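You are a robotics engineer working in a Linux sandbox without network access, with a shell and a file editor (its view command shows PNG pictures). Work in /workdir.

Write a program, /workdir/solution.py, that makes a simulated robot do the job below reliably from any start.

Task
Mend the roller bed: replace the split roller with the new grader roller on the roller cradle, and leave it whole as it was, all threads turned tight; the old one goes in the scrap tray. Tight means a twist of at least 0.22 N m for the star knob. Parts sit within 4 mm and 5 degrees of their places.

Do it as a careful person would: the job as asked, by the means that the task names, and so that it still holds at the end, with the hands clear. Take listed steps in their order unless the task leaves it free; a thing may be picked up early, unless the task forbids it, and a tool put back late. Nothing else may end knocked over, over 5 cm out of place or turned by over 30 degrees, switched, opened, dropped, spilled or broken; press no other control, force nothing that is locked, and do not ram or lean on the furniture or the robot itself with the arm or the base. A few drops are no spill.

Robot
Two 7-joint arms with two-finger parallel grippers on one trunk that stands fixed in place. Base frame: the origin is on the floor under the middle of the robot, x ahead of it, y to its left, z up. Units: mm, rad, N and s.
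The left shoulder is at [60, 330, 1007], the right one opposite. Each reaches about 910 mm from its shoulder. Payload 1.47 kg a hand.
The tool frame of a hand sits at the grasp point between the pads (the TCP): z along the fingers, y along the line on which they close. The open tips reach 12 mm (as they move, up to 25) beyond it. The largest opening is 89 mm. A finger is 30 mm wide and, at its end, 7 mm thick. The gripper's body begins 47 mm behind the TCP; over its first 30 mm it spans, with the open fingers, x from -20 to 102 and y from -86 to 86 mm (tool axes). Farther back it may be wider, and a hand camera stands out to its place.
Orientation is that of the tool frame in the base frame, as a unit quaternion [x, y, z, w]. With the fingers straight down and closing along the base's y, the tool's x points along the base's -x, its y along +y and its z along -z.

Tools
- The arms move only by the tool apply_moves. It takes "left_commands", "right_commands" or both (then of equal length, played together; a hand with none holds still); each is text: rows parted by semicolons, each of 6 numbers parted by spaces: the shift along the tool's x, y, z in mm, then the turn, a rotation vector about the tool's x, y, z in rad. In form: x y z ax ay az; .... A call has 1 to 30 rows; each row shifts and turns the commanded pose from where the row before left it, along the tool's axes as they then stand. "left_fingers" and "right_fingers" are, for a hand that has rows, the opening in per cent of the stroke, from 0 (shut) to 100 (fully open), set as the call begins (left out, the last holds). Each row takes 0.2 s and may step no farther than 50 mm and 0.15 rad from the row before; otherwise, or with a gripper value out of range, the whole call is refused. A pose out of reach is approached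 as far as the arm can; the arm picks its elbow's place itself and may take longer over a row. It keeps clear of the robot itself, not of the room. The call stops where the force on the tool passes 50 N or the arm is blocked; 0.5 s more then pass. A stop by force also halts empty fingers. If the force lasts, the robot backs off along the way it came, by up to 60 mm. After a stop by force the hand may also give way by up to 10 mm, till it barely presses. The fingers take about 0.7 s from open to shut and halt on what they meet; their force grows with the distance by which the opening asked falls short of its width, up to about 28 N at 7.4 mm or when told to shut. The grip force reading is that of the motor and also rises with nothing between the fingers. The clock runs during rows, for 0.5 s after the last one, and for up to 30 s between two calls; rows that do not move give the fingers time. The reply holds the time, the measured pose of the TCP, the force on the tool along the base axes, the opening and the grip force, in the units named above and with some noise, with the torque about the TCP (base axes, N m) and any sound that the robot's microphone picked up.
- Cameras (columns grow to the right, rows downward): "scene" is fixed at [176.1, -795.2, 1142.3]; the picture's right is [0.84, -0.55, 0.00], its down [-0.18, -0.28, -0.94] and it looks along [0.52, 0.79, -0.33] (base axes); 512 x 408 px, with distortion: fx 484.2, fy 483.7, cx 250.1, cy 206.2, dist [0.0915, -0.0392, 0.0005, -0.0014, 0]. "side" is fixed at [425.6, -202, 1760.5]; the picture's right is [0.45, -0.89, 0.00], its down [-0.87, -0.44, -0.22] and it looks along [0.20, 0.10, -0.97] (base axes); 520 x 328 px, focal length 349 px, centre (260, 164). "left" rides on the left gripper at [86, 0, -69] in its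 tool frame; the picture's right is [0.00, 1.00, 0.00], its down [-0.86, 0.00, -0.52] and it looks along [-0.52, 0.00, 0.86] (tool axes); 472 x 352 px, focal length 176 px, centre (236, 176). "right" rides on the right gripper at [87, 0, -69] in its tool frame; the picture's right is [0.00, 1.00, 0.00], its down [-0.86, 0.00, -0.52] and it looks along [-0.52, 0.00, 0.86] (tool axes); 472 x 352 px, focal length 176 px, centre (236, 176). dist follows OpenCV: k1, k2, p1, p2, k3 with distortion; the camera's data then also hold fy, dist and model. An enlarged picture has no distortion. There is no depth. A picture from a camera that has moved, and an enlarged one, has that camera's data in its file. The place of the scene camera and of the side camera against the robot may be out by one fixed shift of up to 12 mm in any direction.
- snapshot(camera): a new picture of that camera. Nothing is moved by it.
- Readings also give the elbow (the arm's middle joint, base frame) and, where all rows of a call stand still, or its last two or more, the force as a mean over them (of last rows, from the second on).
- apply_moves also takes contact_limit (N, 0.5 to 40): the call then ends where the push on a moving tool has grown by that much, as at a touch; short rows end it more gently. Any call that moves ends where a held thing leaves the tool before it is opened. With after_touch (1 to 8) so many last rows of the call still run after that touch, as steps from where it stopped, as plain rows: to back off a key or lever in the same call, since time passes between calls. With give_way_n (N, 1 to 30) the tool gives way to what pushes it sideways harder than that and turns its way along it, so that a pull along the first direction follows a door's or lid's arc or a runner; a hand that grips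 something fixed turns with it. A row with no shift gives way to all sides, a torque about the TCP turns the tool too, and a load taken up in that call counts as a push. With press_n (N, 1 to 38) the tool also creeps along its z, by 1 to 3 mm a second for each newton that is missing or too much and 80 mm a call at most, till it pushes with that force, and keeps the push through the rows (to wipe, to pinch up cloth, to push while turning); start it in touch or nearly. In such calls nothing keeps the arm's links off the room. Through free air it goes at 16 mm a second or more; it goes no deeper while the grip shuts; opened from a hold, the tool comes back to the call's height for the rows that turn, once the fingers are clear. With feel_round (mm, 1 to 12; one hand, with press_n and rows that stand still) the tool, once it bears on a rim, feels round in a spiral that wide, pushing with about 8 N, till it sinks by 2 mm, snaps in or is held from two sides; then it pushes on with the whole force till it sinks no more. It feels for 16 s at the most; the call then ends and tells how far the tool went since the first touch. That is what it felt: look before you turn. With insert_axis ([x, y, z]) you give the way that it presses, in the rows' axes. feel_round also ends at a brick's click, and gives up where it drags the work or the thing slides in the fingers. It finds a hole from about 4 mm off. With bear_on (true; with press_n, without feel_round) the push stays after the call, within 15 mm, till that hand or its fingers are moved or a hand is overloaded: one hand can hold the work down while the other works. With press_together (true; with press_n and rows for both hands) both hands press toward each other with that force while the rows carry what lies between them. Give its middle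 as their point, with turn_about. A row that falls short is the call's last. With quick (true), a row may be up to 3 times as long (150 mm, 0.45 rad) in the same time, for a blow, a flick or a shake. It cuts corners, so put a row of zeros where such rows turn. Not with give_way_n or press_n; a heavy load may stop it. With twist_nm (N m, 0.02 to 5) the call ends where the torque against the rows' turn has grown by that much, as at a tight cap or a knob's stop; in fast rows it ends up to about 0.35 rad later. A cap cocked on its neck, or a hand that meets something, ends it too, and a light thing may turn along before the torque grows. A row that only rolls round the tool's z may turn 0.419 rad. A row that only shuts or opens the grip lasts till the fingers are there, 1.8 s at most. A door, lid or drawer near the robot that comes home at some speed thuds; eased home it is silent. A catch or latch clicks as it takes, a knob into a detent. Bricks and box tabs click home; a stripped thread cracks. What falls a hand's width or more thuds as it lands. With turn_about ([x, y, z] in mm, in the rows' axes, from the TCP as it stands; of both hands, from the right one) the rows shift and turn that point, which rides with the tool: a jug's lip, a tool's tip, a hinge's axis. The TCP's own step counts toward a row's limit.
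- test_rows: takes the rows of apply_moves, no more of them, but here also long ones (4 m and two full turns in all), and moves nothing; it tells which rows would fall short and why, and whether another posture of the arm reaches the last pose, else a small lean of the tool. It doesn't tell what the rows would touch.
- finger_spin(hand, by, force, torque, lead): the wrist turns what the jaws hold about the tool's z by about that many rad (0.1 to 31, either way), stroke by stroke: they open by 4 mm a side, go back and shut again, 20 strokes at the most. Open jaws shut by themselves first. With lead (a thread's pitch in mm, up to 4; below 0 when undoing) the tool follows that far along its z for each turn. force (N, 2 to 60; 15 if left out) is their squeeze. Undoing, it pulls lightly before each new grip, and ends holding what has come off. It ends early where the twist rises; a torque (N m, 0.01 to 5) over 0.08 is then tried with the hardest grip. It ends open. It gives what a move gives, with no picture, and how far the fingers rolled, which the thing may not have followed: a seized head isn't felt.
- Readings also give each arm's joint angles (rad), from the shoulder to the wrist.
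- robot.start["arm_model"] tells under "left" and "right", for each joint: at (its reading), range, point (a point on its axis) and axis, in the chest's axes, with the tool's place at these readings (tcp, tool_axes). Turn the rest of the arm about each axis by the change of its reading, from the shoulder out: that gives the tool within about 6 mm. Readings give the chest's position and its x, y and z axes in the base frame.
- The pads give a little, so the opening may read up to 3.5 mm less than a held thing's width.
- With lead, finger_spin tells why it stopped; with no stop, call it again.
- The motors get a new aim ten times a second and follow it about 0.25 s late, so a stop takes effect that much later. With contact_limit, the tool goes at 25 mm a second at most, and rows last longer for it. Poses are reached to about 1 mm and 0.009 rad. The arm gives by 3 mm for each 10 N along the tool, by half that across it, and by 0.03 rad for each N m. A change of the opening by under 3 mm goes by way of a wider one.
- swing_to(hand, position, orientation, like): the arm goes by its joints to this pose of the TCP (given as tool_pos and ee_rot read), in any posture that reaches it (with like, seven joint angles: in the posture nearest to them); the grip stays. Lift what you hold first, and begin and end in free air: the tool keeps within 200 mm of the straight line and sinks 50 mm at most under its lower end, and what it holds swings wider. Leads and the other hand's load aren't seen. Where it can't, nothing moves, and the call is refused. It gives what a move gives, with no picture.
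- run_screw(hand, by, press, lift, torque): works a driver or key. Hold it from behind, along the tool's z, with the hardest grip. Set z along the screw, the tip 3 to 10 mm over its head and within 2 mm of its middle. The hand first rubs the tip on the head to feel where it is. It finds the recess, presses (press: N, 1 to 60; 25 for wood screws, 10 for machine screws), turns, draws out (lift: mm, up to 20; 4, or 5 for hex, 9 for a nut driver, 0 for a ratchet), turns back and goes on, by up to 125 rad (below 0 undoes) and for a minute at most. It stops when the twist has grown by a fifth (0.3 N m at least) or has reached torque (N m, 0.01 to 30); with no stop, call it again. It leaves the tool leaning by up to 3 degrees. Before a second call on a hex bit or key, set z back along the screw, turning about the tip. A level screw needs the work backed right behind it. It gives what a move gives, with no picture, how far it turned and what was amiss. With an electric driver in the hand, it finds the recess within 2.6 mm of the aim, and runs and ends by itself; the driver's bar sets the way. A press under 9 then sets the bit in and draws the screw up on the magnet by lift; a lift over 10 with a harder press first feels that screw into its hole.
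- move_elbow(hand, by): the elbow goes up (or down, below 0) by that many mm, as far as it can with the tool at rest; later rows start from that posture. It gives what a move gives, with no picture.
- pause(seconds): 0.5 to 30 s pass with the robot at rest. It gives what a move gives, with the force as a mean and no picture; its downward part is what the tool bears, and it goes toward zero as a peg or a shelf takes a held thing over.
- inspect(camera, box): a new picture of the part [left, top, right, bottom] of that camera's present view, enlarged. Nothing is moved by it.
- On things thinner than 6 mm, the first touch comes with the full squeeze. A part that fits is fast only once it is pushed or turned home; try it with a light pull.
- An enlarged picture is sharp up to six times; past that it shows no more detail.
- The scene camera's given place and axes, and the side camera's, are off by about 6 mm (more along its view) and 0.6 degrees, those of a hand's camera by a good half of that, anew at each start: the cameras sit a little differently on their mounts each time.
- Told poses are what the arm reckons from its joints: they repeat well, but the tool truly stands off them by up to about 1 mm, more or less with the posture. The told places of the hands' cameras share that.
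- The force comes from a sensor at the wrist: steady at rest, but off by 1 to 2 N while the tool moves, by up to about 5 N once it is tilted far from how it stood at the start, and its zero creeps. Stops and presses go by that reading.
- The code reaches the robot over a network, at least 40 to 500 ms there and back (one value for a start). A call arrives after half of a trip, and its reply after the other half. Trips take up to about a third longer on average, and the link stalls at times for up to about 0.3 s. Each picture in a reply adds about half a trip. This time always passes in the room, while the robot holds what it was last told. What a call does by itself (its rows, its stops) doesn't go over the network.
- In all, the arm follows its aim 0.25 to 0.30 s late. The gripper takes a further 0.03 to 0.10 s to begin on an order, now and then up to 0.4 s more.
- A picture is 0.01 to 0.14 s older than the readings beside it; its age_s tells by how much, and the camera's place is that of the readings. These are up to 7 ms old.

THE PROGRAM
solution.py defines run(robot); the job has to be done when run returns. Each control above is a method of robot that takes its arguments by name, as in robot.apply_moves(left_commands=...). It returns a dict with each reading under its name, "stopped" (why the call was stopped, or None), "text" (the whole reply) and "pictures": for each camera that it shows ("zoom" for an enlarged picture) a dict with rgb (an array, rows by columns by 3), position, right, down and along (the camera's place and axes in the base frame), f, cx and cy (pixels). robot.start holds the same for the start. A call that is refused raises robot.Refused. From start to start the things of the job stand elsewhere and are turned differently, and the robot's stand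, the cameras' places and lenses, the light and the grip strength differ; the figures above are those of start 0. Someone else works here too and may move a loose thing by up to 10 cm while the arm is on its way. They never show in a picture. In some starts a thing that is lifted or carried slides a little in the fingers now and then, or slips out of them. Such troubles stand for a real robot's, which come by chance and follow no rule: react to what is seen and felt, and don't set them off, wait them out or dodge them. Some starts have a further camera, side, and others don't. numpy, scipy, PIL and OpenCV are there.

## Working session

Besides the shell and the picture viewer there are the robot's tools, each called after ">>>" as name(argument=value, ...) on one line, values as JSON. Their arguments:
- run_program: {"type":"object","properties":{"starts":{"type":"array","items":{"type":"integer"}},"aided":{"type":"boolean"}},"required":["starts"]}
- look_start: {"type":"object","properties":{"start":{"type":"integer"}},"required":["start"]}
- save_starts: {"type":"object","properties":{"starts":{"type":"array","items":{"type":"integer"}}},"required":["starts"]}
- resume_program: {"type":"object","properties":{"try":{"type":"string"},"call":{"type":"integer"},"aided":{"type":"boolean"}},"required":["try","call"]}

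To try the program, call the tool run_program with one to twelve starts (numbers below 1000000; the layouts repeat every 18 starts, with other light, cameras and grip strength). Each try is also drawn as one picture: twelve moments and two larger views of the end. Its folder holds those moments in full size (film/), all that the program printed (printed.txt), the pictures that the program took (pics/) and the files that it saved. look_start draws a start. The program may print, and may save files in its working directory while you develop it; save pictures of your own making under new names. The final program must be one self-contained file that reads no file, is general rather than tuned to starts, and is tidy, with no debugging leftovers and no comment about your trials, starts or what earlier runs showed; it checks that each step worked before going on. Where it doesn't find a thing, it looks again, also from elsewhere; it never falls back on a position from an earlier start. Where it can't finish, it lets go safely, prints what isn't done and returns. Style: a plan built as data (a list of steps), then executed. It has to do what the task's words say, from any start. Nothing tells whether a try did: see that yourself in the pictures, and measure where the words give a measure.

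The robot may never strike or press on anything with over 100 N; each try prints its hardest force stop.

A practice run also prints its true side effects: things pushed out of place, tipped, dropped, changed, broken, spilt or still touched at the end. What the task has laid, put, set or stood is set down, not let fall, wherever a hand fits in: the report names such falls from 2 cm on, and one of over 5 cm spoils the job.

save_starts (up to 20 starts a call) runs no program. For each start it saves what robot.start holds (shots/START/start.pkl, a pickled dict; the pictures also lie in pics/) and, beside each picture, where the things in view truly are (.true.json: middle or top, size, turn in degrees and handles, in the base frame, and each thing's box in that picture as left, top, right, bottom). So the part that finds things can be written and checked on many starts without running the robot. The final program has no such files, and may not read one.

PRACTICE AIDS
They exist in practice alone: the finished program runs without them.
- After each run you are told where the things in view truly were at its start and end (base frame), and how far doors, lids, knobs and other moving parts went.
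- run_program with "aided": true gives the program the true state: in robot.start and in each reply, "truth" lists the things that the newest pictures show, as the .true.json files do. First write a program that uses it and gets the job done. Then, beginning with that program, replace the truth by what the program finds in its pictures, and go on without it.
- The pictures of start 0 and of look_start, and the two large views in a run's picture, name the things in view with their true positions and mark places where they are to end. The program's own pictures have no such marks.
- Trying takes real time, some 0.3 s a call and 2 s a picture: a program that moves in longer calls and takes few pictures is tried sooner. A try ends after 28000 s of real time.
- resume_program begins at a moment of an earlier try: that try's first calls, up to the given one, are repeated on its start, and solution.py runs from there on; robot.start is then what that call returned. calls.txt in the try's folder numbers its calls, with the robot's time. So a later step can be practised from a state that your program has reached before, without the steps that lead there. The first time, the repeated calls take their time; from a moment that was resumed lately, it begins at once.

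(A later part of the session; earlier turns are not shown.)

```bash
cd /workdir && cat src/dev.py src/drops.py lab.py build_dev.sh; cat /tmp/plan.py /tmp/say.py /tmp/calls.py /tmp/mont.py
```

```text
# ---- development only
import json as _json, time as _time
class Spy:
    def __init__(s, robot):
        s._r=robot; s.start=robot.start; s.Refused=robot.Refused; s._f=open('log.jsonl','w'); s._n=0; s.truth=robot.start.get('truth',[]); s.clock=0; s.tag=''
    def say(s,*a):
        s._f.write(_json.dumps({'say':' '.join(str(np.round(x,2).tolist()) if isinstance(x,(np.ndarray,float)) else str(x) for x in a),'n':s._n,'t':s.clock})+'\n'); s._f.flush()
    def __getattr__(s,name):
        f=getattr(s._r,name)
        def call(**k):
            a={x:(len(v.split(';')) if x.endswith('commands') else v) for x,v in k.items()}
            try: r=f(**k)
            except s.Refused as e:
                s._f.write(_json.dumps({'n':s._n,'call':name,'args':a,'refused':str(e)},default=str)+'\n'); raise
            s._n+=1; s.clock=r.get('clock',s.clock)
            side=k.get('hand') or ('left' if 'left_commands' in k else 'right' if 'right_commands' in k else k.get('camera') if k.get('camera') in('left','right') else None)
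            o={'n':s._n,'call':name,'args':a,'t':s.clock,'side':side}
            for sd in ([side] if side else ['left','right']):
                for key in ('tool_pos','ee_rot','force','moment','opening','finger_force','joint angles'):
                    if f'{sd}_{key}' in r: o[key if side else sd+key]=r[f'{sd}_{key}']
            if r.get('stopped'): o['stopped']=r['stopped']
            if r.get('heard'): o['heard']=r['heard']
            ex=[l for l in r.get('text','').split('\n') if 'reach' in l or 'rolled' in l]
            if ex: o['text']=ex
            if r.get('pictures') and 'truth' in r: s.truth=o['truth']=r['truth']
            s._f.write(_json.dumps(o,default=lambda v:np.asarray(v).tolist())+'\n'); s._f.flush()
            return r
        return call
_run=run
def run(robot):
    global SPY
    SPY=Spy(robot); _run(SPY)


# ---- development only: let parts fall on purpose, to practise picking them up
def _truth(part):
    name={Knob:'star knob',Bar:'keeper bar',Roller:'grader roller',SplitRoller:'split roller'}[type(part)]
    T=[t for t in SPY.truth if t['name']==name]
    if not T: return None
    return min(T,key=lambda t:np.linalg.norm(np.array(t['centre'])-part.pose[:3,3]))
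def drops(worker,name,count):
    bench,part=worker.bench,worker.bench.parts[name]
    rng=np.random.default_rng(int(abs(worker.robot.start['left_tool_pos'][0])*10)+SEED+len(name))
    for k in range(count):
        try:
            if not worker.take(part,None,True): print('no take',name);return
            if part.spot is None: part.spot=bench.free_spot(worker.arm,part,worker.grip)
            arm=worker.arm;over=rng.random()<OVER
            goal=bench.stance(arm,part,worker.grip,part.seat)[1]
            if goal is None: goal=part.pose
            if over: p=bench.bed@shift(rng.uniform(-70,30),rng.uniform(-150,150),0);z=90+part.half[2]+rng.uniform(0,10)
            else: p=bench.bed@shift(rng.uniform(-50,30),np.sign(part.spot[1,3]-bench.bed[1,3])*rng.uniform(170,260),0);z=rng.uniform(60,105)
            pose=shift(p[0,3],p[1,3],bench.level+z)@turn(z=heading(goal)+(rng.uniform(-.5,.5)))
            tool=pose@worker.grip
            if isinstance(part,Knob): tool=tool@turn(y=rng.uniform(-.5,.5))
            if isinstance(part,Bar) and not over: tool=tool@turn(x=rng.uniform(-.8,.8))
            worker.travel(arm.within_reach(tool))
            s=rng.choice([-1,1]);arm.nudge(y=s*45,step=15,opening=part.width+12);worker.held=None
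            SPY.say('DROP',name,over,pose[:3,3])
            worker.search(part);t=_truth(part)
            tilt=math.degrees(math.acos(np.clip(part.pose[2,2],-1,1)))
            print(name,'bed' if over else 'side','seen',np.round(apply(inverse(bench.bed),part.pose[:3,3])),'tilt %.0f'%tilt,'err',None if t is None else (np.round(part.pose[:3,3]-t['centre']).tolist(),t['tilt']),end=' ')
            n=SPY._n
            worker.bring(part,lambda:part.spot,worker.park,lambda:not part.astray and distance(part.pose,part.spot)<12)
            t=_truth(part);print('->',SPY._n-n,'calls, tilt',t and t['tilt'])
        except (NotDone,Setback) as e:
            print('FAILED',name,e);SPY.say('FAILED',e)
            if worker.held is not None: worker.release()
            return
SEED,OVER=0,.55
PLAN=[PLAN[0],('k',drops,'near knob',4),('b',drops,'near bar',3),('r',drops,'new roller',2)]
import sys,time,types
sys.path.insert(0,'/workdir')
from data import *
np.set_printoptions(suppress=True,precision=2,linewidth=170)
for f in ('geo','parts','see','eyes','bench','job'): exec(compile(open(f'/workdir/src/{f}.py').read(),f,'exec'))
RUNS=sorted(glob.glob('/workdir/runs/01[34]*'))
def fake(s): return types.SimpleNamespace(side=s['side'],pose=s['tool'],opening=s['opening'])
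def gain_of(rgb):
    rgb=rgb.reshape(-1,3).astype(float);r,g,b=rgb.T+6
    ok=(abs((r-b)/(r+b)-.17)<.11)&(abs((r-g)/(r+g)-.055)<.055)&(g>120)
    return TABLE_COLOUR/np.median(rgb[ok],0)
def bed_truth(S):
    T=S[0]['truth']+S[1]['truth'];K=np.array([t['centre'] for t in T if t['name']=='star knob']);return shift((K[:,0].min()+K[:,0].max())/2,K[0,1],740)
def draw(v,E,k=3,box=None,res=None):
    im=cv2.resize(np.clip(v.rgb,0,255).astype(np.uint8)[...,::-1],None,fx=k,fy=k,interpolation=cv2.INTER_CUBIC)
    for e,p in zip(E,v.project(E[:,:3])):
        cv2.circle(im,tuple(np.round((p+.5)*k-.5).astype(int).tolist()),1,(0,255,0) if e[7]>.15 else (0,0,255),-1)
        if e[7]>.15: cv2.line(im,tuple(np.round((p+.5)*k-.5).astype(int).tolist()),tuple(np.round((e[5:7]+.5)*k-.5).astype(int).tolist()),(0,255,255),1)
    if box: im=im[box[1]*k:box[3]*k,box[0]*k:box[2]*k]
    return im
def grid(ims,cols,out='/workdir/view/m1.png'):
    H=max(i.shape[0] for i in ims);W=max(i.shape[1] for i in ims);rows=(len(ims)+cols-1)//cols
    m=np.zeros((rows*H,cols*W,3),np.uint8)
    for k,i in enumerate(ims): m[k//cols*H:k//cols*H+i.shape[0],k%cols*W:k%cols*W+i.shape[1]]=i
    cv2.imwrite(out,m)
def bed_shape0():
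    blue=sum([placed(shift(0,v,45),roller_shape('blue'))[0][1] for v in (-90,30,90)],[])
    bars=[placed(shift(x,0,60)@turn(z=math.pi/2),bar_shape()) for x in(-WALL,WALL)]
    return [('blue',blue),('silver',bars[0][0][1]+bars[1][0][1]),('dark',bars[0][1][1][::2]+bars[1][1][1][::2])]+frame_shape()
NOM=shift(86.6,0,-69.4);NOM[:3,:3]=Rotation.from_matrix(np.c_[[0,1,0],[-.8565,0,-.5162],[-.5162,0,.8565]]).as_matrix()
import pickle
def true_mounts():
    if os.path.exists('/tmp/mounts.pkl'): M=pickle.load(open('/tmp/mounts.pkl','rb'))
    else: M={}
    for r in RUNS:
        if (r,'left') in M: continue
        S=shots(r);B=bed_truth(S)
        for side,ss in(('left',[S[0]]+S[2:5]),('right',[S[1]]+S[5:8])):
            g=gain_of(picture(ss[0])['rgb']);m=NOM;V=[View(picture(s),fake(s),g,m) for s in ss]
            for reach in(10,5,2.5,2.5):
                Es=[v.edges(placed(B,bed_shape0()),reach,v.clear()) for v in V]
                x=solve(lambda x:(np.concatenate([v.misfit(E,camera=v.camera@small(x)) for v,E in zip(V,Es)]),np.concatenate([E[:,7] for E in Es])),[5,5,5,.02,.02,.02]);m=m@small(x)
                for v in V: v.camera=v.tool@m
            M[r,side]=m,g
        pickle.dump(M,open('/tmp/mounts.pkl','wb'))
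    return M
NAMES={'knob':(Knob,'star knob'),'bar':(Bar,'keeper bar'),'new':(Roller,'grader roller'),'split':(SplitRoller,'split roller')}
def looks(r,kind,zoom=None):
    """(shot, truth pose, held, name, truth entry, others)"""
    S=shots(r);cls,tn=NAMES[kind]
    for i,s in enumerate(S):
        if s['says'] and s['says'][0].startswith('look') and kind in s['says'][0].split('[')[0]:
            p=np.array(json.loads(s['says'][0][s['says'][0].index('['):]));T=[t for t in s['truth'] if t['name']==tn]
            if not T: continue
            t=min(T,key=lambda t:np.linalg.norm(t['centre']-p));held=abs(s['opening']-cls.width)<2.5
            P=lambda t:shift(*t['centre'])@turn(z=(t['yaw']+(0 if kind=='bar' else 90))*DEG)
            if np.linalg.norm(t['centre']-p)>30: continue
            yield (S[i+1] if zoom else s),P(t),held,s['says'][0].split('[')[0][5:-1],t,[P(o) for o in T if o is not t]
def show(v,shape,Q,cl,k=2,box=None):
    rel=inverse(v.camera)@Q;E=np.vstack([v.edges(*g,rel,4,cl) for g in shape]);E[:,:3]=apply(rel,E[:,:3]);return draw(v,E,k,box)
class SPY:
    quiet=True;last=None
    @staticmethod
    def say(*a):
        SPY.last=a
        if not SPY.quiet: print(*a)
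class Rob:
    def snapshot(s,camera): return {'pictures':{camera:picture(s.s)}}
    def pause(s,seconds): return None
def fake(s): return types.SimpleNamespace(side=s['side'],pose=s['tool'],opening=s['opening'],note=lambda r:None)
def look(e,s): e.robot.s=s;return e.look(fake(s))
def surveyed(r):
    S=shots(r);e=Eyes(Rob(),Bench());V=[look(e,s) for s in S[:8]]
    assert e.find_bed(V[:2]) and e.calibrate(V)
    e.find_table(V[:2]);e.bench.furnish();return S,e,V
cd /workdir; cat src/geo.py src/parts.py src/see.py src/eyes.py src/bench.py src/job.py src/dev.py > solution.py
import sys,pickle,json,glob,time,os
os.chdir('/workdir');exec(open('lab.py').read())
A=pickle.load(open('/tmp/all.pkl','rb'))
BACK={int(r.split('start')[1])%18:v[5] for r,v in A.items()}
def setup(st):
    class R: pass
    r=R();r.start=pickle.load(open(f'shots/{st}/start.pkl','rb'))
    T=sum((json.load(open(f))['things'] for f in glob.glob(f'shots/{st}/pics/*.true.json')),[])
    y0=[-50,50,50,50,50,-50,50,150,100,50,150,100,50,100,0,0,100,50][st%18];x0=720 if st%18==7 else 670
    w=Worker(r);b=w.bench;b.bed=shift(x0,y0,740);b.slot=-30.;b.back=BACK.get(st,175.)
    b.table=ConvexHull([(x0-160,y0-650),(x0-160,y0+650),(x0+500,y0-650),(x0+500,y0+650)]).equations
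    b.furnish();b.note(b.parts['scrap tray'],shift(x0,y0-340,760))
    t=[t for t in T if t['name']=='grader roller' and t['centre'][1]>y0+130][0]
    b.note(b.parts['new roller'],shift(*t['centre'])@turn(z=(t['yaw']+90)*DEG))
    return w,b
if __name__=='__main__':
  for st in map(int,sys.argv[1:]):
    w,b=setup(st);t0=time.time();out=[]
    for name in ('far bar', 'near bar', 'far knob', 'near knob'):
        p=b.parts[name];b.reserve(w.arms,p)
        ways=b.ways(w.arms,p,p.seat,p.spot)
        if not ways: out.append(name+' NONE');continue
        _,a,g=ways[0];q=apply(inverse(b.bed),p.spot[:3,3])
        tool=b.stance(a,p,g,p.seat)[1]@g
        out.append('%s %s l%.0f %s (%.0f,%.0f,%.0f)'%(name[0]+name[-3],a.side[0],angles(g)[1]/DEG,('h%.0f'%(b.stroke(a,p,g)/DEG) if 'knob' in name else 'r%.0f s%.0f'%(angles(tool)[2]/DEG,a.spare(tool))),q[0],q[1],heading(p.spot)/DEG))
    for name in ('far bar', 'near bar', 'far knob', 'near knob'):
        p=b.parts[name];p.pose=p.spot;p.seated=False
    for name in ('far bar', 'near bar', 'far knob', 'near knob'):
        p=b.parts[name]
        if not b.ways(w.arms,p,p.pose,p.seat): out.append('BACK!'+name)
    p=b.parts['split roller'];ways=b.ways(w.arms,p,p.pose,b.parts['scrap tray'].pose@shift(z=9));out.append('S %s%.0f'%(ways[0][1].side[0],angles(ways[0][2])[1]/DEG) if ways else 'S NONE');p.pose=b.parts['scrap tray'].pose@shift(z=9);p.seated=False
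    p=b.parts['new roller'];ways=b.ways(w.arms,p,p.pose,p.seat);out.append('N %s%.0f'%(ways[0][1].side[0],angles(ways[0][2])[1]/DEG) if ways else 'N NONE')
    print(st,'%.0fs'%(time.time()-t0),'b%.0f'%b.back,' | '.join(out),flush=True)
import sys,json
for l in open(sys.argv[1]+'/log.jsonl'):
    o=json.loads(l)
    if 'say' in o: print(o['n'],'%.0f'%o['t'],o['say'])
    elif 'heard' in o or 'refused' in o or 'text' in o: print(o['n'],o.get('t'),o['call'],o.get('heard',''),o.get('refused',''),str(o.get('text',''))[:150])
import sys,json,numpy as np
from scipy.spatial.transform import Rotation as R
a,b=int(sys.argv[2]),int(sys.argv[3])
for l in open(sys.argv[1]+'/log.jsonl'):
    o=json.loads(l)
    if not a<=o['n']<=b: continue
    if 'say' in o: print('   #',o['say'][:200]);continue
    if 'tool_pos' not in o: print(o['n'],o['call'],o.get('refused',''));continue
    y,r,p=R.from_matrix(R.from_quat(o['ee_rot']).as_matrix()@np.diag([1,-1,-1])).as_euler('ZXY',degrees=True)
    ar={k.split('_')[-1]:(round(v,1) if isinstance(v,float) else v) for k,v in o['args'].items() if k not in('position','orientation','like','hand','camera','box')}
    print(o['n'],'%.0f'%o['t'],o['side'][0],o['call'][:5],str(ar).replace("'",'').replace('commands: ','')[1:-1],o['tool_pos'],'%.0f/%.0f/%.0f'%(y,-p,r),'F',o['force'],'op',o['opening'],'q',np.round(o['joint angles'][:4],1).tolist(),o.get('stopped','')[:70],o.get('heard',''),str(o.get('text',''))[:90])
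import sys,cv2,numpy as np
out,cols,scale=sys.argv[1],int(sys.argv[2]),float(sys.argv[3])
ims=[cv2.imread(f) for f in sys.argv[4:]]
ims=[cv2.resize(i,None,fx=scale,fy=scale,interpolation=cv2.INTER_CUBIC if scale>1 else cv2.INTER_AREA) for i in ims]
H=max(i.shape[0] for i in ims);W=max(i.shape[1] for i in ims)
rows=(len(ims)+cols-1)//cols
m=np.zeros((rows*H,cols*W,3),np.uint8)
for k,i in enumerate(ims): m[k//cols*H:k//cols*H+i.shape[0],k%cols*W:k%cols*W+i.shape[1]]=i
cv2.imwrite(out,m)
```

```bash
cd /workdir && sh build_dev.sh && tail -5 solution.py && ls runs | tail -30 && python /tmp/mont.py view/m1.png 2 2 runs/015_start19/pics/519_left.png runs/015_start19/pics/522_left.png && cat data.py
```

```text
        return call
_run=run
def run(robot):
    global SPY
    SPY=Spy(robot); _run(SPY)
009_start11
009_start14
009_start2
009_start5
009_start7
010_start14
011_start0
011_start11
012_start0
012_start11
012_start5
013_start14
013_start7
014_start19
014_start20
014_start21
014_start22
014_start24
014_start26
014_start27
014_start28
014_start30
014_start31
014_start33
014_start35
015_start0
015_start19
016_start0
016_start1
016_start12
import json,glob,os,numpy as np,cv2
from scipy.spatial.transform import Rotation as Rot
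def shots(run):
    """snapshots of a run with tool pose, opening, truth and the note that followed"""
    L=[json.loads(l) for l in open(run+'/log.jsonl')];out=[];step='';last={}
    files=sorted((f for f in glob.glob(run+'/pics/*.png') if not os.path.basename(f).startswith('000_')),key=lambda f:int(os.path.basename(f).split('_')[0]));k=0
    for i,o in enumerate(L):
        if 'tool_pos' in o: last[o['side']]=o
        if o.get('say','').startswith('STEP'): step=o['say'][5:]
        if o.get('call') in('snapshot','inspect') and 'refused' not in o:
            f=files[k:k+1];k+=1
            if not f: continue
            assert f[0].endswith('zoom.png' if o['call']=='inspect' else o['side']+'.png'),(f,o['n'])
            o={**last[o['side']],**o}
            T=np.eye(4);T[:3,3]=o['tool_pos'];T[:3,:3]=Rot.from_quat(o['ee_rot']).as_matrix()
            says=[]
            for x in L[i+1:i+5]:
                if 'say' in x: says.append(x['say'])
                elif x.get('call')!='inspect': break
            out.append(dict(file=f[0],tool=T,opening=o['opening'],truth=o.get('truth',[]),side=o['side'],n=o['n'],step=step,says=says,zoom=o['call']=='inspect',ff=o['finger_force']))
    return out
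def picture(s):
    c=json.load(open(s['file'][:-4]+'.json'));c={k:(np.array(v) if isinstance(v,list) else v) for k,v in c.items()}
    c['rgb']=cv2.imread(s['file'])[...,::-1].copy();return c
```

View /workdir/view/m1.png

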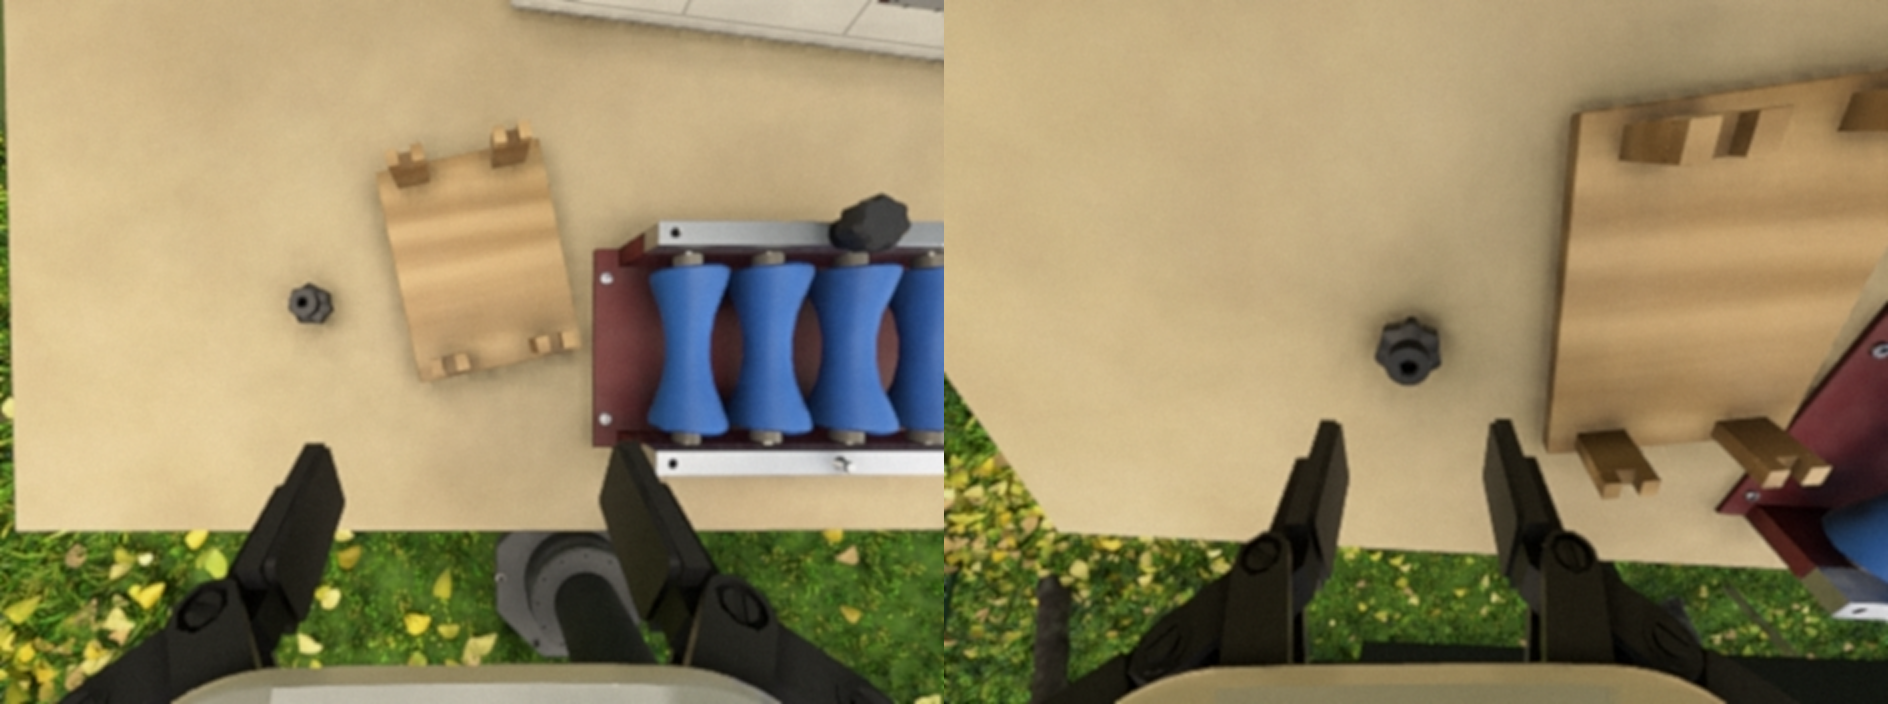

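>>> run_program(starts=[3,4,6,8,9,13], aided=true)

```text
start 3: the program ran to its end; ended at 1741 s after 1044 calls; force stops 0; side effects: none; picture: runs/017_start3/film.png
truly, at the start (base frame, mm): grader roller middle [670.0, 140.0, 785.0], turned -90.0 degrees; grader roller middle [670.0, 80.0, 785.0], turned -90.0 degrees; grader roller middle [764.0, 297.0, 785.0], turned -109.0 degrees; grader roller middle [670.0, -40.0, 785.0], turned -90.0 degrees; keeper bar middle [592.0, 50.0, 800.0], turned -90.0 degrees; keeper bar middle [748.0, 50.0, 800.0], turned -90.0 degrees; star knob middle [592.0, 50.0, 822.0], turned -90.0 degrees; star knob middle [748.0, 50.0, 822.0], turned -90.0 degrees; split roller middle [670.0, 20.0, 785.0], turned -90.0 degrees; scrap tray top [670.0, -290.0, 744.0], turned -90.0 degrees
truly, at the end (base frame, mm): grader roller middle [670.0, 140.0, 785.0], turned -90.0 degrees; grader roller middle [670.0, 80.0, 785.0], turned -90.0 degrees; grader roller middle [764.0, 297.0, 785.0], turned -109.0 degrees; grader roller middle [670.0, -40.0, 785.0], turned -90.0 degrees; keeper bar middle [606.0, 339.0, 750.0], turned 90.0 degrees; keeper bar middle [685.0, -168.0, 750.0], turned 0.0 degrees; star knob middle [604.0, -382.0, 752.0], turned 54.0 degrees; star knob middle [671.0, 445.0, 752.0], turned -79.0 degrees; split roller middle [670.0, -454.0, 765.0], turned -90.0 degrees; scrap tray top [670.0, -290.0, 744.0], turned -90.0 degrees; scrap tray middle [670.0, -290.0, 760.0], turned -90.0 degrees; roller cradle middle [777.0, 335.0, 765.0], turned -109.0 degrees
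Setback: the near knob slipped out of the fingers.
Setback: the scrap tray is not where it was.
Setback: the scrap tray is not where it was.
Setback: the scrap tray is not where it was.
Setback: the scrap tray is not where it was.
Setback: the scrap tray is not where it was.
Setback: the scrap tray is not where it was.
Setback: the scrap tray is not where it was.
Setback: the scrap tray is not where it was.
Setback: the scrap tray is not where it was.
Setback: the scrap tray is not where it was.
Setback: the scrap tray is not where it was.
Setback: the scrap tray is not where it was.
Setback: the scrap tray is not where it was.
Setback: the scrap tray is not where it was.
Setback: the scrap tray is not where it was.
Setback: the scrap tray is not where it was.
Stopped: the split roller could not be brought to its place. Not done: put the split roller in the scrap tray; put the new roller in the bed; put the far keeper bar back; put the near keeper bar back; screw the far star knob on tight; screw the near star knob on tight

start 4: the program ran to its end; ended at 1577 s after 989 calls; force stops 0; side effects: none; picture: runs/017_start4/film.png
truly, at the start (base frame, mm): grader roller middle [670.0, 140.0, 785.0], turned -90.0 degrees; grader roller middle [670.0, 80.0, 785.0], turned -90.0 degrees; grader roller middle [702.0, 321.0, 785.0], turned -117.0 degrees; grader roller middle [670.0, -40.0, 785.0], turned -90.0 degrees; keeper bar middle [592.0, 50.0, 800.0], turned -90.0 degrees; keeper bar middle [748.0, 50.0, 800.0], turned -90.0 degrees; star knob middle [592.0, 50.0, 822.0], turned -90.0 degrees; star knob middle [748.0, 50.0, 822.0], turned -90.0 degrees; split roller middle [670.0, 20.0, 785.0], turned -90.0 degrees; scrap tray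 top [670.0, -290.0, 744.0], turned -90.0 degrees; scrap tray middle [670.0, -290.0, 760.0], turned -90.0 degrees
truly, at the end (base frame, mm): grader roller middle [670.0, 140.0, 785.0], turned -90.0 degrees; grader roller middle [670.0, 80.0, 785.0], turned -90.0 degrees; grader roller middle [702.0, 321.0, 785.0], turned -117.0 degrees; grader roller middle [670.0, -40.0, 785.0], turned -90.0 degrees; keeper bar middle [656.0, -396.0, 750.0], turned 180.0 degrees; keeper bar middle [683.0, -166.0, 750.0], turned 0.0 degrees; star knob middle [593.0, 410.0, 752.0], turned 18.0 degrees; star knob middle [801.0, 182.0, 752.0], turned -153.0 degrees; split roller middle [670.0, -454.0, 765.0], turned -91.0 degrees; scrap tray top [670.0, -290.0, 744.0], turned -90.0 degrees; roller cradle middle [720.0, 358.0, 765.0], turned -117.0 degrees; scrap tray middle [670.0, -290.0, 760.0], turned -90.0 degrees
Setback: the scrap tray is not where it was.
Setback: the scrap tray is not where it was.
Setback: the scrap tray is not where it was.
Setback: the scrap tray is not where it was.
Setback: the scrap tray is not where it was.
Setback: the scrap tray is not where it was.
Setback: the scrap tray is not where it was.
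Setback: the scrap tray is not where it was.
Setback: the scrap tray is not where it was.
Setback: the scrap tray is not where it was.
Setback: the scrap tray is not where it was.
Setback: the scrap tray is not where it was.
Setback: the scrap tray is not where it was.
Setback: the scrap tray is not where it was.
Setback: the scrap tray is not where it was.
Setback: the scrap tray is not where it was.
Stopped: the split roller could not be brought to its place. Not done: put the split roller in the scrap tray; put the new roller in the bed; put the far keeper bar back; put the near keeper bar back; screw the far star knob on tight; screw the near star knob on tight

start 6: the program ran to its end; ended at 1217 s after 551 calls; force stops 0; side effects: none; picture: runs/017_start6/film.png
truly, at the start (base frame, mm): grader roller middle [670.0, 140.0, 785.0], turned -90.0 degrees; grader roller middle [670.0, 80.0, 785.0], turned -90.0 degrees; grader roller middle [772.0, 315.0, 785.0], turned -115.0 degrees; grader roller middle [670.0, -40.0, 785.0], turned -90.0 degrees; keeper bar middle [592.0, 50.0, 800.0], turned -90.0 degrees; keeper bar middle [748.0, 50.0, 800.0], turned -90.0 degrees; star knob middle [592.0, 50.0, 822.0], turned -90.0 degrees; star knob middle [748.0, 50.0, 822.0], turned -90.0 degrees; split roller middle [670.0, 20.0, 785.0], turned -90.0 degrees; scrap tray top [670.0, -290.0, 744.0], turned -90.0 degrees; scrap tray middle [670.0, -290.0, 760.0], turned -90.0 degrees
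truly, at the end (base frame, mm): grader roller middle [670.0, 140.0, 785.0], turned -90.0 degrees; grader roller middle [671.0, 80.0, 785.0], turned -90.0 degrees; grader roller middle [671.0, 20.0, 785.0], turned -90.0 degrees; grader roller middle [670.0, -40.0, 785.0], turned -90.0 degrees; keeper bar middle [592.0, 50.0, 800.0], turned -90.0 degrees; keeper bar middle [748.0, 50.0, 800.0], turned -90.0 degrees; star knob middle [592.0, 50.0, 822.0], turned 26.0 degrees; star knob middle [748.0, 50.0, 822.0], turned -20.0 degrees; split roller middle [670.0, -290.0, 769.0], turned -90.0 degrees; scrap tray top [670.0, -290.0, 744.0], turned -90.0 degrees; scrap tray middle [670.0, -290.0, 760.0], turned -90.0 degrees; roller cradle middle [789.0, 352.0, 765.0], turned -115.0 degrees
Setback: the scrap tray is not where it was.
Setback: the near knob is not where it was.
The roller bed is mended.

start 8: the program ran to its end; ended at 1782 s after 968 calls; force stops 0; side effects: none; picture: runs/017_start8/film.png
truly, at the start (base frame, mm): grader roller middle [670.0, 190.0, 785.0], turned -90.0 degrees; grader roller middle [670.0, 130.0, 785.0], turned -90.0 degrees; grader roller middle [720.0, 308.0, 785.0], turned -97.0 degrees; grader roller middle [670.0, 10.0, 785.0], turned -90.0 degrees; keeper bar middle [592.0, 100.0, 800.0], turned -90.0 degrees; keeper bar middle [748.0, 100.0, 800.0], turned -90.0 degrees; star knob middle [592.0, 100.0, 822.0], turned -90.0 degrees; star knob middle [748.0, 100.0, 822.0], turned -90.0 degrees; split roller middle [670.0, 70.0, 785.0], turned -90.0 degrees; scrap tray top [670.0, -240.0, 744.0], turned -90.0 degrees; scrap tray middle [670.0, -240.0, 760.0], turned -90.0 degrees
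truly, at the end (base frame, mm): grader roller middle [670.0, 190.0, 785.0], turned -90.0 degrees; grader roller middle [670.0, 130.0, 785.0], turned -90.0 degrees; grader roller middle [720.0, 308.0, 785.0], turned -97.0 degrees; grader roller middle [670.0, 10.0, 785.0], turned -90.0 degrees; keeper bar middle [592.0, 389.0, 750.0], turned 90.0 degrees; keeper bar middle [723.0, -116.0, 750.0], turned 0.0 degrees; star knob middle [659.0, 472.0, 752.0], turned -46.0 degrees; star knob middle [749.0, 472.0, 752.0], turned -114.0 degrees; split roller middle [686.0, -344.0, 765.0], turned -90.0 degrees; scrap tray top [670.0, -240.0, 744.0], turned -90.0 degrees; roller cradle middle [725.0, 349.0, 765.0], turned -97.0 degrees; scrap tray middle [670.0, -240.0, 760.0], turned -90.0 degrees
Setback: the scrap tray is not where it was.
Setback: the scrap tray is not where it was.
Setback: the scrap tray is not where it was.
Setback: the scrap tray is not where it was.
Setback: the scrap tray is not where it was.
Setback: the scrap tray is not where it was.
Setback: the scrap tray is not where it was.
Setback: the scrap tray is not where it was.
Setback: the scrap tray is not where it was.
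Setback: the scrap tray is not where it was.
Setback: the scrap tray is not where it was.
Setback: the scrap tray is not where it was.
Setback: the scrap tray is not where it was.
Setback: the scrap tray is not where it was.
Setback: the scrap tray is not where it was.
Setback: the scrap tray is not where it was.
Stopped: the split roller could not be brought to its place. Not done: put the split roller in the scrap tray; put the new roller in the bed; put the far keeper bar back; put the near keeper bar back; screw the far star knob on tight; screw the near star knob on tight

start 9: the program ran to its end; ended at 1556 s after 955 calls; force stops 0; side effects: grader scrap was pushed out of place; picture: runs/017_start9/film.png
truly, at the start (base frame, mm): grader roller middle [670.0, 140.0, 785.0], turned -90.0 degrees; grader roller middle [670.0, 80.0, 785.0], turned -90.0 degrees; grader roller middle [654.0, 314.0, 785.0], turned -105.0 degrees; grader roller middle [670.0, -40.0, 785.0], turned -90.0 degrees; keeper bar middle [592.0, 50.0, 800.0], turned -90.0 degrees; keeper bar middle [748.0, 50.0, 800.0], turned -90.0 degrees; star knob middle [592.0, 50.0, 822.0], turned -90.0 degrees; star knob middle [748.0, 50.0, 822.0], turned -90.0 degrees; split roller middle [670.0, 20.0, 785.0], turned -90.0 degrees; scrap tray top [670.0, -290.0, 744.0], turned -90.0 degrees; scrap tray middle [670.0, -290.0, 760.0], turned -90.0 degrees
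truly, at the end (base frame, mm): grader roller middle [670.0, 140.0, 785.0], turned -90.0 degrees; grader roller middle [670.0, 80.0, 785.0], turned -90.0 degrees; grader roller middle [654.0, 314.0, 785.0], turned -105.0 degrees; grader roller middle [670.0, -40.0, 785.0], turned -90.0 degrees; keeper bar middle [655.0, -389.0, 750.0], turned 180.0 degrees; keeper bar middle [683.0, -151.0, 750.0], turned 0.0 degrees; star knob middle [709.0, 457.0, 752.0], turned -41.0 degrees; star knob middle [801.0, 206.0, 752.0], turned -104.0 degrees; split roller middle [670.0, -453.0, 765.0], turned -90.0 degrees; scrap tray top [669.0, -214.0, 744.0], turned -90.0 degrees; roller cradle middle [664.0, 353.0, 765.0], turned -105.0 degrees
Setback: the scrap tray is not where it was.
Setback: the scrap tray is not where it was.
Setback: the scrap tray is not where it was.
Setback: the scrap tray is not where it was.
Setback: the scrap tray is not where it was.
Setback: the scrap tray is not where it was.
Setback: the scrap tray is not where it was.
Setback: the scrap tray is not where it was.
Setback: the scrap tray is not where it was.
Setback: the scrap tray is not where it was.
Setback: the scrap tray is not where it was.
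Setback: the scrap tray is not where it was.
Setback: the scrap tray is not where it was.
Setback: the scrap tray is not where it was.
Setback: the scrap tray is not where it was.
Setback: the scrap tray is not where it was.
Stopped: the split roller could not be brought to its place. Not done: put the split roller in the scrap tray; put the new roller in the bed; put the far keeper bar back; put the near keeper bar back; screw the far star knob on tight; screw the near star knob on tight

start 13: the program ran to its end; ended at 800 s after 379 calls; force stops 0; side effects: none; picture: runs/017_start13/film.png
truly, at the start (base frame, mm): grader roller middle [670.0, 190.0, 785.0], turned -90.0 degrees; grader roller middle [670.0, 130.0, 785.0], turned -90.0 degrees; grader roller middle [776.0, 376.0, 785.0], turned -72.0 degrees; grader roller middle [670.0, 10.0, 785.0], turned -90.0 degrees; keeper bar middle [592.0, 100.0, 800.0], turned -90.0 degrees; keeper bar middle [748.0, 100.0, 800.0], turned -90.0 degrees; star knob middle [592.0, 100.0, 822.0], turned -90.0 degrees; star knob middle [748.0, 100.0, 822.0], turned -90.0 degrees; split roller middle [670.0, 70.0, 785.0], turned -90.0 degrees; scrap tray top [670.0, -240.0, 744.0], turned -90.0 degrees
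truly, at the end (base frame, mm): grader roller middle [670.0, 190.0, 785.0], turned -90.0 degrees; grader roller middle [670.0, 130.0, 785.0], turned -90.0 degrees; grader roller middle [671.0, 70.0, 785.0], turned -90.0 degrees; grader roller middle [670.0, 10.0, 785.0], turned -90.0 degrees; keeper bar middle [605.0, 390.0, 750.0], turned 90.0 degrees; keeper bar middle [749.0, 100.0, 800.0], turned -90.0 degrees; star knob middle [607.0, -330.0, 752.0], turned -109.0 degrees; star knob middle [683.0, 509.0, 752.0], turned 97.0 degrees; split roller middle [670.0, -240.0, 769.0], turned -90.0 degrees; scrap tray top [670.0, -240.0, 744.0], turned -90.0 degrees; roller cradle middle [763.0, 415.0, 765.0], turned -72.0 degrees; scrap tray middle [670.0, -240.0, 760.0], turned -90.0 degrees
Setback: the far bar slipped out of the fingers.
Setback: the left hand met something on its way.
Setback: the scrap tray is not where it was.
Setback: the far bar does not go into its seat.
Stopped: no free place for the far bar. Not done: put the far keeper bar back; put the near keeper bar back; screw the far star knob on tight; screw the near star knob on tight
```

```bash
cd /workdir && python /tmp/say.py runs/017_start4 | cut -c1-170 | head -70; echo; python /tmp/say.py runs/017_start13 | cut -c1-170
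```

```text
0 0 STEP find the bed, the new roller and the scrap tray
27 50 bed [669.89, 50.18, 739.3] -0.12 -30.0 190.41
27 50 find new roller 2 0.79 [701.74, 321.05, 784.63] [-0.0, 0.01, 1.0] 153.05
27 50 find scrap tray 2 0.59 [670.17, -293.33, 759.3] [0.0, 0.0, 1.0] -0.03
27 50 STEP unscrew the near star knob
31 71.4 apply_moves   ['left hand out of reach, approached as far as the arm can: row 11 (row 11: joint 7 at its end (1 is at the shoulder); short by 0.0 mm and 0.122 rad
32 72.3 apply_moves   ['left hand out of reach, approached as far as the arm can: row 1 (row 1: joint 7 at its end (1 is at the shoulder); short by 0.0 mm and 0.122 rad)'
34 73 register 0.87 [-0.37, 0.58, -0.88] [0.0, 0.0, 0.0]
63 150 pull 0.0 [-0.1, -0.7, -17.1]
69 164 pull 7.7 [0.1, -0.1, -0.1]
75 174 in hand near knob 0.63 [0.05, 0.06, -0.98] 0.51
82 183 confirm near knob 0.76 [593.14, 410.61, 751.52] -175.46
82 183 STEP unscrew the far star knob
86 192 register 0.82 [0.68, -0.82, -0.65] [-0.37, 0.58, 0.0]
161 325 pull 0.1 [9.9, -4.2, -7.1]
167 335 pull 0.0 [6.5, -4.2, -7.7]
172 344 pull 7.1 [0.0, -0.1, -0.4]
178 351 in hand far knob 0.44 [0.75, 0.03, -0.74] -0.96
185 361 confirm far knob 0.68 [801.01, 181.92, 751.64] 64.82
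185 361 STEP lift off the near keeper bar
190 371 register 0.79 [0.92, 0.86, -0.29] [0.0, 0.0, 0.0]
199 390 in hand near bar 0.84 [0.72, -0.1, -0.18] 0.71
206 400 confirm near bar 0.86 [655.87, -394.14, 749.49] -0.36
206 400 STEP lift off the far keeper bar
211 410 register 0.81 [-0.33, -0.19, -0.33] [0.3, -0.24, 0.0]
220 426 in hand far bar 0.77 [0.31, -0.17, -2.19] -0.39
227 437 confirm far bar 0.88 [682.8, -166.82, 749.49] -0.08
227 437 STEP put the split roller in the scrap tray
233 449 register 0.74 [-0.23, -0.66, -0.07] [0.92, 0.86, 0.0]
242 466 find scrap tray 1 0.19 [724.75, -310.0, 759.3] [0.0, 0.0, 1.0] 89.95
245 472 in hand split roller 0.53 [-0.67, 0.15, -0.09] 0.11
253 484 find scrap tray 1 0.72 [673.16, -288.49, 759.3] [0.0, 0.0, 1.0] 0.15
262 495 find scrap tray 3 0.7 [669.46, -288.3, 759.3] [0.0, 0.0, 1.0] 0.16
262 495 SETBACK the scrap tray is not where it was
265 498 find split roller 1 0.72 [668.49, -458.38, 767.04] [0.06, -0.0, 1.0] -0.69
274 511 find split roller 3 0.7 [669.86, -459.04, 763.21] [0.0, -0.0, 1.0] -0.37
278 520 confirm split roller 0.72 [669.13, -459.86, 763.95] -0.7
287 534 find scrap tray 1 0.19 [724.33, -305.01, 759.3] [0.0, 0.0, 1.0] 90.14
290 539 in hand split roller 0.51 [-1.09, 0.04, -1.96] 0.25
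299 553 find scrap tray 1 0.73 [673.18, -288.51, 759.3] [0.0, 0.0, 1.0] 0.18
308 564 find scrap tray 3 0.74 [669.51, -288.73, 759.3] [0.0, 0.0, 1.0] 0.14
308 564 SETBACK the scrap tray is not where it was
311 566 find split roller 1 0.69 [671.55, -453.84, 761.52] [-0.02, -0.0, 1.0] 0.17
323 583 find split roller 3 0.73 [670.76, -453.04, 764.13] [0.01, -0.01, 1.0] 179.96
327 592 confirm split roller 0.69 [670.9, -453.85, 763.86] 179.74
335 605 find scrap tray 1 0.19 [724.52, -305.0, 759.3] [0.0, 0.0, 1.0] 89.99
338 610 in hand split roller 0.53 [-0.29, 0.05, -2.53] 0.09
346 623 find scrap tray 1 0.71 [673.04, -289.16, 759.3] [0.0, 0.0, 1.0] 0.28
355 634 find scrap tray 3 0.66 [670.0, -289.31, 759.3] [0.0, 0.0, 1.0] 0.16
355 634 SETBACK the scrap tray is not where it was
359 640 find split roller 1 0.71 [670.75, -452.96, 761.12] [-0.01, -0.0, 1.0] -0.02
368 654 find split roller 3 0.71 [670.05, -452.49, 763.18] [0.0, -0.0, 1.0] -0.11
372 662 confirm split roller 0.69 [669.69, -453.35, 763.86] -0.34
381 677 find scrap tray 1 0.18 [724.24, -302.49, 759.3] [0.0, 0.0, 1.0] 89.84
384 682 in hand split roller 0.5 [-1.44, 0.09, -2.21] -0.44
392 694 find scrap tray 1 0.72 [672.99, -289.13, 759.3] [0.0, 0.0, 1.0] 0.21
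404 709 find scrap tray 3 0.62 [669.96, -289.43, 759.3] [0.0, 0.0, 1.0] 0.35
404 709 SETBACK the scrap tray is not where it was
407 712 find split roller 1 0.69 [670.72, -453.97, 762.2] [-0.01, -0.0, 1.0] 0.55
419 728 find split roller 3 0.7 [670.72, -453.49, 763.51] [0.01, 0.01, 1.0] 179.98
423 737 confirm split roller 0.68 [670.77, -453.94, 763.94] 179.91
431 750 find scrap tray 1 0.19 [724.3, -304.99, 759.3] [0.0, 0.0, 1.0] 89.79
434 755 in hand split roller 0.54 [-1.32, 0.16, -1.03] 0.17
442 768 find scrap tray 1 0.7 [673.13, -289.05, 759.3] [0.0, 0.0, 1.0] 0.26
454 782 find scrap tray 3 0.68 [668.98, -289.1, 759.3] [0.0, 0.0, 1.0] 0.16
454 782 SETBACK the scrap tray is not where it was
457 785 find split roller 1 0.69 [669.21, -453.35, 765.82] [0.03, -0.0, 1.0] -0.11
469 801 find split roller 3 0.69 [669.72, -453.32, 763.78] [0.0, 0.0, 1.0] -0.1
473 809 confirm split roller 0.7 [669.78, -453.79, 763.82] -0.41
482 824 find scrap tray 1 0.19 [724.24, -302.51, 759.3] [0.0, 0.0, 1.0] 90.12

0 0 STEP find the bed, the new roller and the scrap tray
27 58 bed [669.98, 100.75, 740.24] 0.15 -30.0 239.59
27 58 find new roller 2 0.5 [780.66, 380.37, 777.53] [-0.03, -0.01, 1.0] 18.15
31 69 find new roller 1 0.83 [776.22, 378.88, 783.45] [-0.0, -0.0, 1.0] 18.19
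41 90 find new roller 3 0.79 [775.6, 376.32, 785.38] [-0.0, -0.0, 1.0] 18.06
41 90 find scrap tray 2 0.62 [673.83, -242.21, 760.24] [0.0, 0.0, 1.0] -0.17
41 90 STEP unscrew the near star knob
46 111 register 0.84 [-0.81, 0.15, -1.22] [0.0, 0.0, 0.0]
75 195 pull 0.1 [-1.4, 0.4, -15.9]
81 210 pull 6.9 [0.0, -0.3, 0.0]
88 223 in hand near knob 0.55 [0.34, 0.07, -1.02] 0.5
95 235 confirm near knob 0.54 [606.42, -329.72, 752.62] 110.23
95 235 STEP unscrew the far star knob
100 246 register 0.77 [0.44, -0.01, -1.23] [0.0, 0.0, 0.0]
151 370 pull 0.0 [9.7, -3.3, -6.4]
157 383 pull 5.9 [0.8, -0.1, -0.2]
163 395 in hand far knob 0.53 [-1.05, -0.01, -1.88] 1.11
170 407 confirm far knob 0.67 [682.5, 508.7, 752.53] -44.59
170 407 STEP lift off the near keeper bar
173 413 register 0.78 [-0.13, 0.0, -1.2] [0.44, -0.01, 0.0]
181 433 in hand near bar 0.7 [-1.15, -0.11, -1.18] 0.21
188 446 confirm near bar 0.88 [604.76, 390.86, 750.48] 90.24
188 446 STEP lift off the far keeper bar
191 454 register 0.79 [0.09, -0.1, -1.44] [0.31, -0.01, 0.0]
200 474 SETBACK the far bar slipped out of the fingers
202 477 SETBACK the left hand met something on its way
206 482 find far bar 1 0.52 [710.3, -114.4, 704.47] [-0.0, -1.0, 0.0] -0.21
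215 498 find far bar 3 0.84 [722.75, -114.98, 750.9] [-0.0, 0.02, 1.0] -0.09
215 498 STEP put the split roller in the scrap tray
221 514 register 0.81 [0.28, 0.49, -0.49] [-0.81, 0.15, 0.0]
230 534 find scrap tray 1 0.17 [724.52, -280.05, 760.24] [0.0, 0.0, 1.0] 90.5
234 541 in hand split roller 0.59 [-1.4, 0.3, -1.56] -0.56
242 557 find scrap tray 1 0.74 [672.41, -239.92, 760.24] [0.0, 0.0, 1.0] 179.91
251 570 find scrap tray 3 0.65 [669.31, -238.78, 760.24] [0.0, 0.0, 1.0] 0.17
251 570 SETBACK the scrap tray is not where it was
254 574 find split roller 1 0.73 [750.32, -337.04, 764.98] [0.02, 0.0, 1.0] 0.47
263 592 find split roller 3 0.81 [750.42, -336.67, 764.58] [-0.0, 0.0, 1.0] -179.85
267 601 confirm split roller 0.75 [750.07, -336.77, 765.0] -179.94
275 617 find scrap tray 1 0.86 [669.48, -239.24, 760.24] [0.0, 0.0, 1.0] 0.23
278 621 in hand split roller 0.54 [0.6, 0.15, -0.75] -0.25
285 633 confirm split roller 0.76 [669.66, -239.26, 768.85] 0.53
285 633 STEP put the new roller in the bed
291 644 confirm new roller 0.81 [775.65, 376.62, 784.67] 18.3
303 668 in hand new roller 0.66 [0.71, -0.06, 0.44] -0.67
303 668 register 0.62 [-0.2, 0.35, -0.65] [0.4, -0.11, 0.0]
305 674 insert new roller 0 0 0 left -0.17 [0.5, -0.4, 1.5]
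310 681 confirm new roller 0.77 [671.03, 70.73, 785.59] -0.03
310 681 STEP put the far keeper bar back
314 687 confirm far bar 0.85 [722.65, -114.83, 750.45] -0.14
324 708 in hand far bar 0.77 [2.52, -0.1, 8.8] 6.54
324 708 register 0.79 [-0.3, -0.05, -0.89] [0.2, 0.24, 0.0]
328 713 in hand far bar 0.71 [0.31, -0.18, -1.83] -0.92
328 713 register 0.79 [-0.09, -0.21, -0.99] [-0.1, 0.19, 0.0]
332 722 insert far bar 0 0 0 left 7.87 [-0.4, -1.7, 0.2]
340 734 insert far bar 1.5 0 0 left 8.07 [-0.5, 0.0, 0.4]
344 741 insert far bar -1.5 0 0 left 7.77 [-0.2, -0.7, 0.5]
351 752 insert far bar 0 1.5 0 left 11.87 [0.7, -2.6, -0.5]
359 764 insert far bar 0 -1.5 0 left 7.77 [-1.1, 0.1, 0.0]
365 774 insert far bar 0 0 1 left 8.07 [-0.9, -1.0, -1.4]
372 784 insert far bar 0 0 -1 left 7.97 [-1.3, -0.8, -1.0]
374 788 SETBACK the far bar does not go into its seat
```

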